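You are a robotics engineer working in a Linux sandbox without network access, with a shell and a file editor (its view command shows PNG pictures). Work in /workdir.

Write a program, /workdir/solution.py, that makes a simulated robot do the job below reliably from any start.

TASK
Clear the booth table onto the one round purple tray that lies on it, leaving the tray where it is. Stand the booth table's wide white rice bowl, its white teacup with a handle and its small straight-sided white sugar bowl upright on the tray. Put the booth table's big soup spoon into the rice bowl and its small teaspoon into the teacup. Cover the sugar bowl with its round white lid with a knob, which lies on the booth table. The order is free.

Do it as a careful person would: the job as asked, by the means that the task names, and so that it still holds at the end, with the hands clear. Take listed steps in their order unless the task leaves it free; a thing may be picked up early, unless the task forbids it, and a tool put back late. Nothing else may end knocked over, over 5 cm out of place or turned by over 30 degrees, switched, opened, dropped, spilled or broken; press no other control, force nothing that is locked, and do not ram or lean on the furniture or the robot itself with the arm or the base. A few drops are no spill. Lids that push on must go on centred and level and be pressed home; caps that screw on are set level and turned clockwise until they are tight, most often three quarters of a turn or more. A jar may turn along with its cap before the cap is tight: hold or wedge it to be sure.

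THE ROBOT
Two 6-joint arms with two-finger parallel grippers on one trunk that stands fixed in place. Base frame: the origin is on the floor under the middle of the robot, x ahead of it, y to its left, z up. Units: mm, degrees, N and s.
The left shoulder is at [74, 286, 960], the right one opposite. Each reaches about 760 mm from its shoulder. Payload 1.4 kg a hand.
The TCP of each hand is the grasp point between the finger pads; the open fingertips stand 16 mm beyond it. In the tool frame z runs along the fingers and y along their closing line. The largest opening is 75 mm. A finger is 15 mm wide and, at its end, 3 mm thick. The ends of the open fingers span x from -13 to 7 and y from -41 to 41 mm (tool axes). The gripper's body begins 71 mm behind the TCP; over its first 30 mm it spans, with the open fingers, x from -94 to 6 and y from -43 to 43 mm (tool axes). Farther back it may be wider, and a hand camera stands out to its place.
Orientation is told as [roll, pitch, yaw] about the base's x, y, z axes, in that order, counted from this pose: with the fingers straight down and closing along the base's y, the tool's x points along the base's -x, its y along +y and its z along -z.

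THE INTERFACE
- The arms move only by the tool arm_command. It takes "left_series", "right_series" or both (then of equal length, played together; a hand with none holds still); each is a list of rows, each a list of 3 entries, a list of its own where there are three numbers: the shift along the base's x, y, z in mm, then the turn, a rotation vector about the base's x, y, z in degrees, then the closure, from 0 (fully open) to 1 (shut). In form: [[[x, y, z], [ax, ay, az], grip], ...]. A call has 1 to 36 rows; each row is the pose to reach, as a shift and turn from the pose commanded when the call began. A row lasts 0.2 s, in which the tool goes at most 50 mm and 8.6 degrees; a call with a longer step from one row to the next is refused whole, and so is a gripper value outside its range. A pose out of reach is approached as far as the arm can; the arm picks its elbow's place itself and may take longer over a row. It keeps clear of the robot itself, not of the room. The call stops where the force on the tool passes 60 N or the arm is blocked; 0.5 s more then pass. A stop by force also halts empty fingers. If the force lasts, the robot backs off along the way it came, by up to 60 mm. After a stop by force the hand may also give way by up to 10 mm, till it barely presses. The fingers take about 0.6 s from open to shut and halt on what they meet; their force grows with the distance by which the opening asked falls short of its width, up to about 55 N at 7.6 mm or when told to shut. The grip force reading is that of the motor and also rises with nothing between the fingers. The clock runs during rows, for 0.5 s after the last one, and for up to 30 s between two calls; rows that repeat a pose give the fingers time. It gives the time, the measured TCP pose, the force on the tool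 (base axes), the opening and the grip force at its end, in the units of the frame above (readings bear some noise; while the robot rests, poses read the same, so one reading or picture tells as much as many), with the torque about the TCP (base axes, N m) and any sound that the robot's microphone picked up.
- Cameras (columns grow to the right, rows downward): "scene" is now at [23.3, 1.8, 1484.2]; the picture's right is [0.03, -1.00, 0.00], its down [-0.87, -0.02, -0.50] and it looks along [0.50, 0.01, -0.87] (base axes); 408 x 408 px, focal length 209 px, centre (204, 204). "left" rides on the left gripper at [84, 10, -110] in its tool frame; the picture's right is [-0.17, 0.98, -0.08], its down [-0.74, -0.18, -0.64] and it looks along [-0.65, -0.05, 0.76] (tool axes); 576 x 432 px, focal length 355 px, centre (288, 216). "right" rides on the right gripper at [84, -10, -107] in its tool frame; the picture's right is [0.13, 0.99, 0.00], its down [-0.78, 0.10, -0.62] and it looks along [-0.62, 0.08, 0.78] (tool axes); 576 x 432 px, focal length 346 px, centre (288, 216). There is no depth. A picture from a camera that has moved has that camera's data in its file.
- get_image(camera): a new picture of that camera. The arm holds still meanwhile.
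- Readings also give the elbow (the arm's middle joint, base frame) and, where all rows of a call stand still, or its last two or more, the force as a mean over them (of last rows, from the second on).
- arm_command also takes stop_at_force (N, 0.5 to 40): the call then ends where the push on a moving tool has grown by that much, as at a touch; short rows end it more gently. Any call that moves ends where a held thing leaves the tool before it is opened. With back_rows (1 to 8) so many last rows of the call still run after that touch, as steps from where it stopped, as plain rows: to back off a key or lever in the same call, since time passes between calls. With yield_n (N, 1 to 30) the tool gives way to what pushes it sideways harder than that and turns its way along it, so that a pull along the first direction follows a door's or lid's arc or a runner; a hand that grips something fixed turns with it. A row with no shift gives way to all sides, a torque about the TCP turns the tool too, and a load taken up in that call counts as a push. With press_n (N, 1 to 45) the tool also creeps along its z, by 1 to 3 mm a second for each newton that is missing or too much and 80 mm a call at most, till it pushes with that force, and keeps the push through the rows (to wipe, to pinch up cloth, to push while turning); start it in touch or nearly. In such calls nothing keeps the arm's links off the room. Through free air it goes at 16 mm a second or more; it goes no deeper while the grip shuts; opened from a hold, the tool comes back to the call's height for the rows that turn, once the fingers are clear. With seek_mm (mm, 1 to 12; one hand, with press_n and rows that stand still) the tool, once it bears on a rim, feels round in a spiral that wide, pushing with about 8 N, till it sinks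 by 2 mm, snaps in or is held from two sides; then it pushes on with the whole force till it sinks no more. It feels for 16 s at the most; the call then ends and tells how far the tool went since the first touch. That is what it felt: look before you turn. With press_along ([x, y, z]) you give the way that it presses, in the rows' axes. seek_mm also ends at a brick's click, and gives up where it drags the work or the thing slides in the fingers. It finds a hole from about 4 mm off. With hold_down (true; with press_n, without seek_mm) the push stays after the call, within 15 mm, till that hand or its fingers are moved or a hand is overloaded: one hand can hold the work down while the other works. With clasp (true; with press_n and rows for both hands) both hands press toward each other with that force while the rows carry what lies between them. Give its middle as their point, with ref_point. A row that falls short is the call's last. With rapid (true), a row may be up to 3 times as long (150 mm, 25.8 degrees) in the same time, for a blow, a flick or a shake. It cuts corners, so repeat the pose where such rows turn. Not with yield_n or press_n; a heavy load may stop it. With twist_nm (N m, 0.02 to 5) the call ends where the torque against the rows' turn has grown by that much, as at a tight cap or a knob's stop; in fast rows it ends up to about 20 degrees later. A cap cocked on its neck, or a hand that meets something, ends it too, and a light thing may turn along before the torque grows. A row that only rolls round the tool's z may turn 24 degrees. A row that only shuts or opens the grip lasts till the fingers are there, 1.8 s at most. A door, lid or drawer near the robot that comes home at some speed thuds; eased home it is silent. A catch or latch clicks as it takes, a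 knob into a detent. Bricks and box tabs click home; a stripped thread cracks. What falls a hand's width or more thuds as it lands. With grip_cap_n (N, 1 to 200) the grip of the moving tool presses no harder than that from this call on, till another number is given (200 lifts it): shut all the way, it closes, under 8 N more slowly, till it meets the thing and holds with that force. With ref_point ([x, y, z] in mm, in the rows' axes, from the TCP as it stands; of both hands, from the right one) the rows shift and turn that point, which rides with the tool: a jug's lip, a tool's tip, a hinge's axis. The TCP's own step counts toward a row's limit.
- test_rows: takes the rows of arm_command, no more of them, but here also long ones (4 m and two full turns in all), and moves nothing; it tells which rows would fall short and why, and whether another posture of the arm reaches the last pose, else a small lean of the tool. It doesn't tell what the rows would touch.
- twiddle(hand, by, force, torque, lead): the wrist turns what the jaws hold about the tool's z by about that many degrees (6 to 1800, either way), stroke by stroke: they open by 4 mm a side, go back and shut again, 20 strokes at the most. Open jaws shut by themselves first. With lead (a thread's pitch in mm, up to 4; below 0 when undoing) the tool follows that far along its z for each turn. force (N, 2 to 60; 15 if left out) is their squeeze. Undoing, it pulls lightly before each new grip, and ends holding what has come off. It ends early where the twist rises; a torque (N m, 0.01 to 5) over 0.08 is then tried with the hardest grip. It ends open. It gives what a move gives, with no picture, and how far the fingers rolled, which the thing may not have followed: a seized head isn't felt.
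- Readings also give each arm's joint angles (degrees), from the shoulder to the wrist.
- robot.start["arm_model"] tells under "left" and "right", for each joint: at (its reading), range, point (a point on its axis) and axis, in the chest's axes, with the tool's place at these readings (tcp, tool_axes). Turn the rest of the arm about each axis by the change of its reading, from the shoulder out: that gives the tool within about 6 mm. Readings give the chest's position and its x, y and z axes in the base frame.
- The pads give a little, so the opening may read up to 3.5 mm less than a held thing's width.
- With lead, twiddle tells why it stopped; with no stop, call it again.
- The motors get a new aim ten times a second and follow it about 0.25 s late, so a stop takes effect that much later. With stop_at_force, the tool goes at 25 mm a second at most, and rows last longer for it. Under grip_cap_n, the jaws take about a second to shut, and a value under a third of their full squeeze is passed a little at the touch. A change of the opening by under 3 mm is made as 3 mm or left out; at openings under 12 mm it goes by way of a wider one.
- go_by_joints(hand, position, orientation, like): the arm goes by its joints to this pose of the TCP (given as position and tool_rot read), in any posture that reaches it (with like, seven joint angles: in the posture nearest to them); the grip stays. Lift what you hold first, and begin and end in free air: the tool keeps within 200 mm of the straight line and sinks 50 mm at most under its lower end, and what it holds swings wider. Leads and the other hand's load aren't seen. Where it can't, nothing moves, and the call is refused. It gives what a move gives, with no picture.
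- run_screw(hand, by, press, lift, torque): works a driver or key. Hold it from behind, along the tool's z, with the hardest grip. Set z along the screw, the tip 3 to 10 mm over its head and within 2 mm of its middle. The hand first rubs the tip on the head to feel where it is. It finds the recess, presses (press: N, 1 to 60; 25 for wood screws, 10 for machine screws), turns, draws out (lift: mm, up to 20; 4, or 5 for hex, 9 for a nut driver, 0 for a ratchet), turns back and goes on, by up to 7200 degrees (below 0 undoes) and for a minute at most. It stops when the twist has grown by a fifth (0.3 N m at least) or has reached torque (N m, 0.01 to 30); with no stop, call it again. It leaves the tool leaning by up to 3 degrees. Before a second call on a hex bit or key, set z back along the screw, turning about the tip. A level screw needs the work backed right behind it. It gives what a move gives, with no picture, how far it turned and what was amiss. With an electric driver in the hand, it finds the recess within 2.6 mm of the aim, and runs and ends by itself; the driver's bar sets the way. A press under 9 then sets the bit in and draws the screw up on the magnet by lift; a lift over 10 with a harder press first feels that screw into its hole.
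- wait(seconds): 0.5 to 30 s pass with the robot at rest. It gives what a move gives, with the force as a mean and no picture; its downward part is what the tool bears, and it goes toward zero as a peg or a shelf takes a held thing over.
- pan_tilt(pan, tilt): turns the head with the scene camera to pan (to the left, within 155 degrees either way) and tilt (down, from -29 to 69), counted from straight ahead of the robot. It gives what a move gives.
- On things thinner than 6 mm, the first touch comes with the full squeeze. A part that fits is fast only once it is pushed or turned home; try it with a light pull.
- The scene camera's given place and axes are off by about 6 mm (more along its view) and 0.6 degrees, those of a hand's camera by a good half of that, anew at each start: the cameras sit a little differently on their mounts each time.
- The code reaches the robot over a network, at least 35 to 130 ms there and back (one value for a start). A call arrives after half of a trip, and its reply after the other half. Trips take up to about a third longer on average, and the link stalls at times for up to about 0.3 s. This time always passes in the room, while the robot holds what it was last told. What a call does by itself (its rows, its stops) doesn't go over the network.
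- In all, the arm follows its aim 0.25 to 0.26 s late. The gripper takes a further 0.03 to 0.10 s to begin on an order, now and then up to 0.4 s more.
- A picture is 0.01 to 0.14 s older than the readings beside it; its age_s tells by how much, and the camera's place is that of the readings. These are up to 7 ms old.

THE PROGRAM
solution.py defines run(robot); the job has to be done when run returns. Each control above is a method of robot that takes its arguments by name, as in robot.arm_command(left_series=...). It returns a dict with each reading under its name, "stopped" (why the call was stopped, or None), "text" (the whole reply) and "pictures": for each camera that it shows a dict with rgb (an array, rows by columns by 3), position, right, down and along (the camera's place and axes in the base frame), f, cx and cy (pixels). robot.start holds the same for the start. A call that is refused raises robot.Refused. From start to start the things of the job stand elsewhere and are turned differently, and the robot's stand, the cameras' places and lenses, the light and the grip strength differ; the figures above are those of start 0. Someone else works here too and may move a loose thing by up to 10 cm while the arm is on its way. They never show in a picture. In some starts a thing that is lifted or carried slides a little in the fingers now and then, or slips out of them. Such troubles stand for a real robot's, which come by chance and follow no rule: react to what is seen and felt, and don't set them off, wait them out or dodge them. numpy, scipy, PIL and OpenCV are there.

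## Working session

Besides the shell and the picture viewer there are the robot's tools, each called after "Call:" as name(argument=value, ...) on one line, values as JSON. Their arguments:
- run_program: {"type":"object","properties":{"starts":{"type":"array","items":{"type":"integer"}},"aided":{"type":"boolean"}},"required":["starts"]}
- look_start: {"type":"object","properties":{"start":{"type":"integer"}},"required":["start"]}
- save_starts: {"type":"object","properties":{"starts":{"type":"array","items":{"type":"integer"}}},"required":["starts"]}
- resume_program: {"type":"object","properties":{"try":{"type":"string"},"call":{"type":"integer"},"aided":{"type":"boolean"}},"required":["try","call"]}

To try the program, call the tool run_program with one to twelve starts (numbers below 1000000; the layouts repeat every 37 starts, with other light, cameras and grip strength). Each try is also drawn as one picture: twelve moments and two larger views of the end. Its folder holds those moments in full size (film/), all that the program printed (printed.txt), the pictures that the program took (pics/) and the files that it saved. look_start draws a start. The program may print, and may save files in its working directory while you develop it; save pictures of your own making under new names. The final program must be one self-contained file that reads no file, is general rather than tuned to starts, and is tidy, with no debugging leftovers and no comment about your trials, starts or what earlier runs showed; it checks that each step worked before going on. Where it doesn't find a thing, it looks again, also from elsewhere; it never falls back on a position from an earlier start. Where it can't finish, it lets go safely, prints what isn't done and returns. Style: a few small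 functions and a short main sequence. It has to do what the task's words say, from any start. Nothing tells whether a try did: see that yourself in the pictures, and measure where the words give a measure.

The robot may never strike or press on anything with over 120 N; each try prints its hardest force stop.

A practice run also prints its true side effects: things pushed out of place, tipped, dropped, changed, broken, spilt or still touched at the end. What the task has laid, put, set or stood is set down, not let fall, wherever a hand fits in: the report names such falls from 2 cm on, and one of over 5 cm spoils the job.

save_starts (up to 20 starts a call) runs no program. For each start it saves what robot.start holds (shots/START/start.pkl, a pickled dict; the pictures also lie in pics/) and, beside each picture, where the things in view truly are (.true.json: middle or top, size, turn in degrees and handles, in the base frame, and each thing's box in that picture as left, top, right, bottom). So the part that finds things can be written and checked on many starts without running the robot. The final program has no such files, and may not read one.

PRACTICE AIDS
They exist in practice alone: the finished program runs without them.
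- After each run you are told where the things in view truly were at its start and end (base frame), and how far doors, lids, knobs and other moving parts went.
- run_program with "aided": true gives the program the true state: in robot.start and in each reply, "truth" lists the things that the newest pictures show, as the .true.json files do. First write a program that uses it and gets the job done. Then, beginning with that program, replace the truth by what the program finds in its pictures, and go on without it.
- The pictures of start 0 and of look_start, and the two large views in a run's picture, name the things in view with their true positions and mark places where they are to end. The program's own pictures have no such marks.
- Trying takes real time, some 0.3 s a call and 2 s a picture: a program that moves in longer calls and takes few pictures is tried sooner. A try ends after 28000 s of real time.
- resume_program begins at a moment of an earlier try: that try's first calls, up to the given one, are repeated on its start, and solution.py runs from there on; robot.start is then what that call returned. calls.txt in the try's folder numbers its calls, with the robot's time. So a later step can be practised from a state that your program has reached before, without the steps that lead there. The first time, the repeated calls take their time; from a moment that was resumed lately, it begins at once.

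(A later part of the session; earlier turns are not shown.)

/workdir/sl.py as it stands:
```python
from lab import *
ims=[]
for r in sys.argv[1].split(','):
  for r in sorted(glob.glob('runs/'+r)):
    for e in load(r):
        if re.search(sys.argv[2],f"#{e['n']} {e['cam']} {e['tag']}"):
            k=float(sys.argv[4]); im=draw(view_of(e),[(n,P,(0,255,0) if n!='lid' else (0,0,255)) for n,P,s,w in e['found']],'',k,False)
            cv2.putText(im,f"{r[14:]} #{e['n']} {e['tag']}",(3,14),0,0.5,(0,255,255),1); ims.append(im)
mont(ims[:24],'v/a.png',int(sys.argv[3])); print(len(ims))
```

View /workdir/v/a.png

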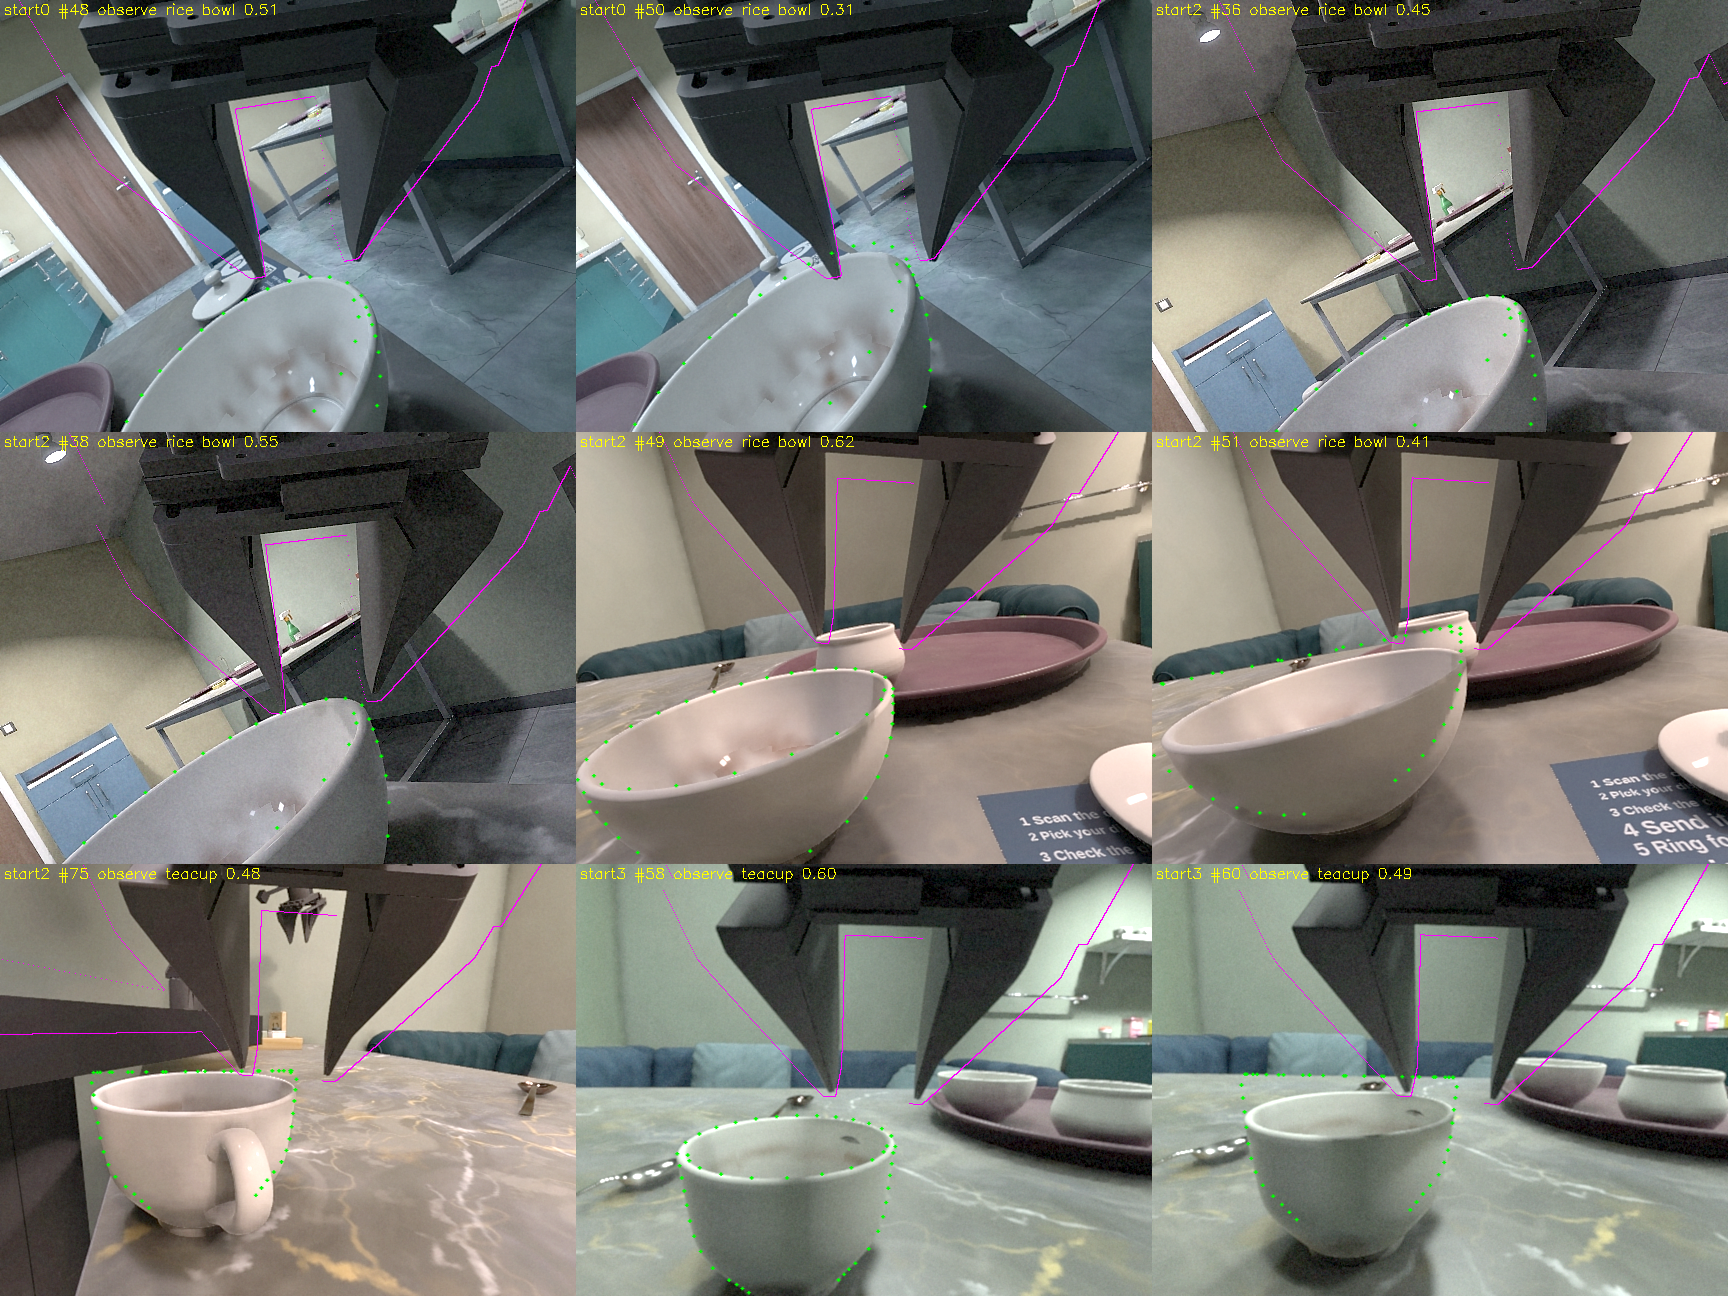

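```bash
cd /workdir && python3 sl.py '017_*' 'under|seated' 3 1; for s in 0 2 3 9; do grep -E "lid at|under|held lid|seated|gape|MOVE lid" runs/017_start$s/trace.txt | cut -c1-130 | awk 'NR<=8 || NR>=15'; done
```

```text
13
# 102 MOVE lid right 1.8  [60.  0. 50.] [15.  0. 50.]
#   115 held lid 0.59 [ 701.1 -170.6  884.1] yaw -45 tilt [-2.8  4.2] ([700.0, -174.0, 873.0], -1.0, 5, [851.0, 895.0])
#   115 under sugar bowl 0.65 [ 701.2 -171.4  798.4] yaw -45 tilt [-0.7 -3.3] ([699.0, -173.0, 786.0], -20.0, 0, [753.0, 818.0])
#   120 held lid 0.60 [ 692.3 -170.7  870.3] yaw -45 tilt [-1.3 -1.4] ([693.0, -172.0, 857.0], -1.0, 2, [838.0, 876.0])
#   120 under sugar bowl 0.63 [ 699.7 -172.9  800.7] yaw -45 tilt [-0.7 -3.6] ([699.0, -173.0, 786.0], -20.0, 0, [753.0, 818.0])
# 124    lid at [-2.1  0.3 10.1] true [-5.1  0.4 11. ] 3 ([699.0, -173.0, 786.0], -20.0, 0, [753.0, 818.0])
# 125    lid at [-2.   0.5  2.5] true [-2.9  0.8  5. ] 3 ([697.0, -174.0, 786.0], -21.0, 0, [753.0, 818.0])
# 126    lid at [-2.4  0.3 -0.8] true [-1.9  0.5  2. ] 3 ([696.0, -174.0, 786.0], -21.0, 0, [753.0, 818.0])
# 133    lid at [ 2.3  0.4 -1.9] true [ 0.7 -1.2  1. ] 2 ([698.0, -173.0, 786.0], -22.0, 0, [753.0, 819.0])
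#   136 seated lid 0.68 [ 699.6 -170.7  843. ] yaw -45 tilt [-1.7 -1.1] ([699.0, -174.0, 829.0], 0.0, 0, [811.0, 847.0])
# 136    lid gape 0.5 score 0.68 [ 0.2  2.2 -1.2] [ 1. -1. 43.]
# 92 MOVE lid right 1.0  [45.  0. 40.] [15.  0. 40.]
#   105 held lid 0.66 [ 633.8 -133.8  883.3] yaw -29 tilt [2.  2.5] ([638.0, -137.0, 878.0], 9.0, 1, [859.0, 897.0])
#   105 under sugar bowl 0.70 [ 636.1 -133.2  795.2] yaw -30 tilt [ 4.2 -0.6] ([642.0, -142.0, 789.0], 65.0, 0, [756.0, 821.0])
#   110 held lid 0.62 [ 629.7 -141.7  862.7] yaw -30 tilt [4.  0.8] ([633.0, -143.0, 856.0], 8.0, 1, [837.0, 875.0])
#   110 under sugar bowl 0.64 [ 638.1 -135.7  796.4] yaw -30 tilt [ 4.5 -1.2] ([642.0, -142.0, 789.0], 65.0, 0, [756.0, 821.0])
# 114    lid at [-2.4 -0.7 11.1] true [-4.4 -0.9 12. ] 2 ([642.0, -142.0, 789.0], 65.0, 0, [756.0, 821.0])
# 115    lid at [-1.2  1.7 -1.8] true [-1.2 -0.7  0. ] 2 ([640.0, -142.0, 789.0], 65.0, 0, [756.0, 821.0])
# 116    lid at [ 0.7 -0.8 -1.5] true [ 1.  -0.3  1. ] 3 ([640.0, -142.0, 789.0], 65.0, 0, [756.0, 821.0])
# 123    lid at [ 2.7  0.8 -0.6] true [-0.3 -1.   1. ] 3 ([643.0, -142.0, 789.0], 65.0, 0, [756.0, 821.0])
#   126 seated lid 0.74 [ 639.3 -138.4  838.3] yaw -30 tilt [3.6 1.7] ([643.0, -143.0, 832.0], 8.0, 0, [814.0, 850.0])
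# 126    lid gape 0.5 score 0.74 [ 0.8  0.9 -1.5] [ 0. -1. 43.]
# 77 MOVE lid right 1.4  [30.  0. 45.] [30.  0. 45.]
#   90 held lid 0.58 [621.1 -22.4 902.9] yaw 0 tilt [ 0.4 -0.6] ([620.0, -27.0, 893.0], 49.0, 2, [874.0, 912.0])
#   90 under sugar bowl 0.68 [620.3 -23.1 807.9] yaw -0 tilt [ 2.4 -1.8] ([620.0, -30.0, 796.0], -130.0, 0, [764.0, 829.0])
#   95 held lid 0.57 [615.9 -27.5 884. ] yaw -0 tilt [ 2.2 -1.2] ([614.0, -30.0, 873.0], 48.0, 2, [853.0, 892.0])
#   95 under sugar bowl 0.64 [620.8 -25.7 809.1] yaw -0 tilt [ 2.4 -2.2] ([620.0, -30.0, 796.0], -130.0, 0, [764.0, 829.0])
# 99    lid at [-0.8 -1.  14.4] true [-5.  -0.6 15. ] 2 ([620.0, -30.0, 796.0], -130.0, 0, [764.0, 829.0])
# 100    lid at [0.4 1.3 6.2] true [-3.6 -0.2  8. ] 3 ([620.0, -30.0, 796.0], -130.0, 0, [764.0, 829.0])
# 101    lid at [ 0.4 -0.4 -0.9] true [-1.4 -0.4  2. ] 3 ([618.0, -31.0, 796.0], -131.0, 0, [764.0, 829.0])
# 108    lid at [ 2.6  1.2 -2.3] true [ 2.2 -0.1  0. ] 0 ([617.0, -32.0, 796.0], -133.0, 0, [764.0, 829.0])
#   111 seated lid 0.71 [620.4 -25.4 851.5] yaw -0 tilt [ 2.  -0.3] ([619.0, -31.0, 840.0], 46.0, 0, [822.0, 858.0])
# 111    lid gape 0.1 score 0.71 [ 0.6  2.  -1.1] [ 1.  1. 44.]
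# 80 MOVE lid left 4.6  [-0.  0. 55.] [-0.  0. 55.]
#   93 held lid 0.55 [631.4 428.9 864.5] yaw 1 tilt [-0.9  3. ] ([627.0, 429.0, 861.0], 96.0, 2, [841.0, 881.0])
#   93 under sugar bowl 0.51 [636.3 429.9 795.3] yaw -0 tilt [ 0.6 -1.3] ([631.0, 429.0, 792.0], 56.0, 0, [759.0, 824.0])
#   98 held lid 0.52 [631.7 428.2 872.1] yaw -0 tilt [-1.1 -0.7] ([628.0, 429.0, 868.0], 95.0, 2, [849.0, 887.0])
#   100 held lid 0.49 [760.4 274.4 823.9] yaw -0 tilt [-0.7  2.7] ([756.0, 278.0, 820.0], 95.0, 2, [800.0, 839.0])
# 114 MOVE lid left 4.1  [-0.  0. 55.] [60.  0. 55.]
#   127 held lid 0.50 [628.9 431.1 861.1] yaw 59 tilt [-2.8  4.1] ([624.0, 425.0, 856.0], 155.0, 3, [835.0, 877.0])
#   127 under sugar bowl 0.55 [634.1 433.3 797.5] yaw 60 tilt [ 1.7 -0.9] ([631.0, 429.0, 792.0], 56.0, 0, [759.0, 824.0])
# 138    lid at [ 5.3 -0.4 -2.1] true [ 0.5 -0.9 -1. ] 0 ([632.0, 428.0, 792.0], 55.0, 0, [759.0, 824.0])
# 139    lid at [ 3.9  1.9 -0.9] true [0.4 1.4 0. ] 1 ([631.0, 427.0, 792.0], 55.0, 0, [759.0, 824.0])
# 140    lid at [ 1.   0.3 -1. ] true [-0.5  0.9  0. ] 1 ([631.0, 427.0, 792.0], 55.0, 0, [759.0, 824.0])
# 141    lid at [-1.1  1.1 -2. ] true [-0.5  0.9 -1. ] 0 ([629.0, 426.0, 792.0], 55.0, 0, [759.0, 824.0])
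# 142    lid at [-0.4 -2.  -2.4] true [ 0.  0. -1.] 0 ([630.0, 425.0, 792.0], 56.0, 0, [759.0, 824.0])
# 143    lid at [ 1.5  0.6 -1.3] true [ 0.  0. -1.] 0 ([630.0, 425.0, 792.0], 56.0, 0, [759.0, 824.0])
#   146 seated lid 0.62 [634.1 430.4 840.4] yaw 60 tilt [-1.6  1.4] ([630.0, 425.0, 835.0], 159.0, 0, [817.0, 853.0])
# 146    lid gape 1.4 score 0.62 [ 0.6  0.2 -0.7] [ 0.  0. 43.]
```

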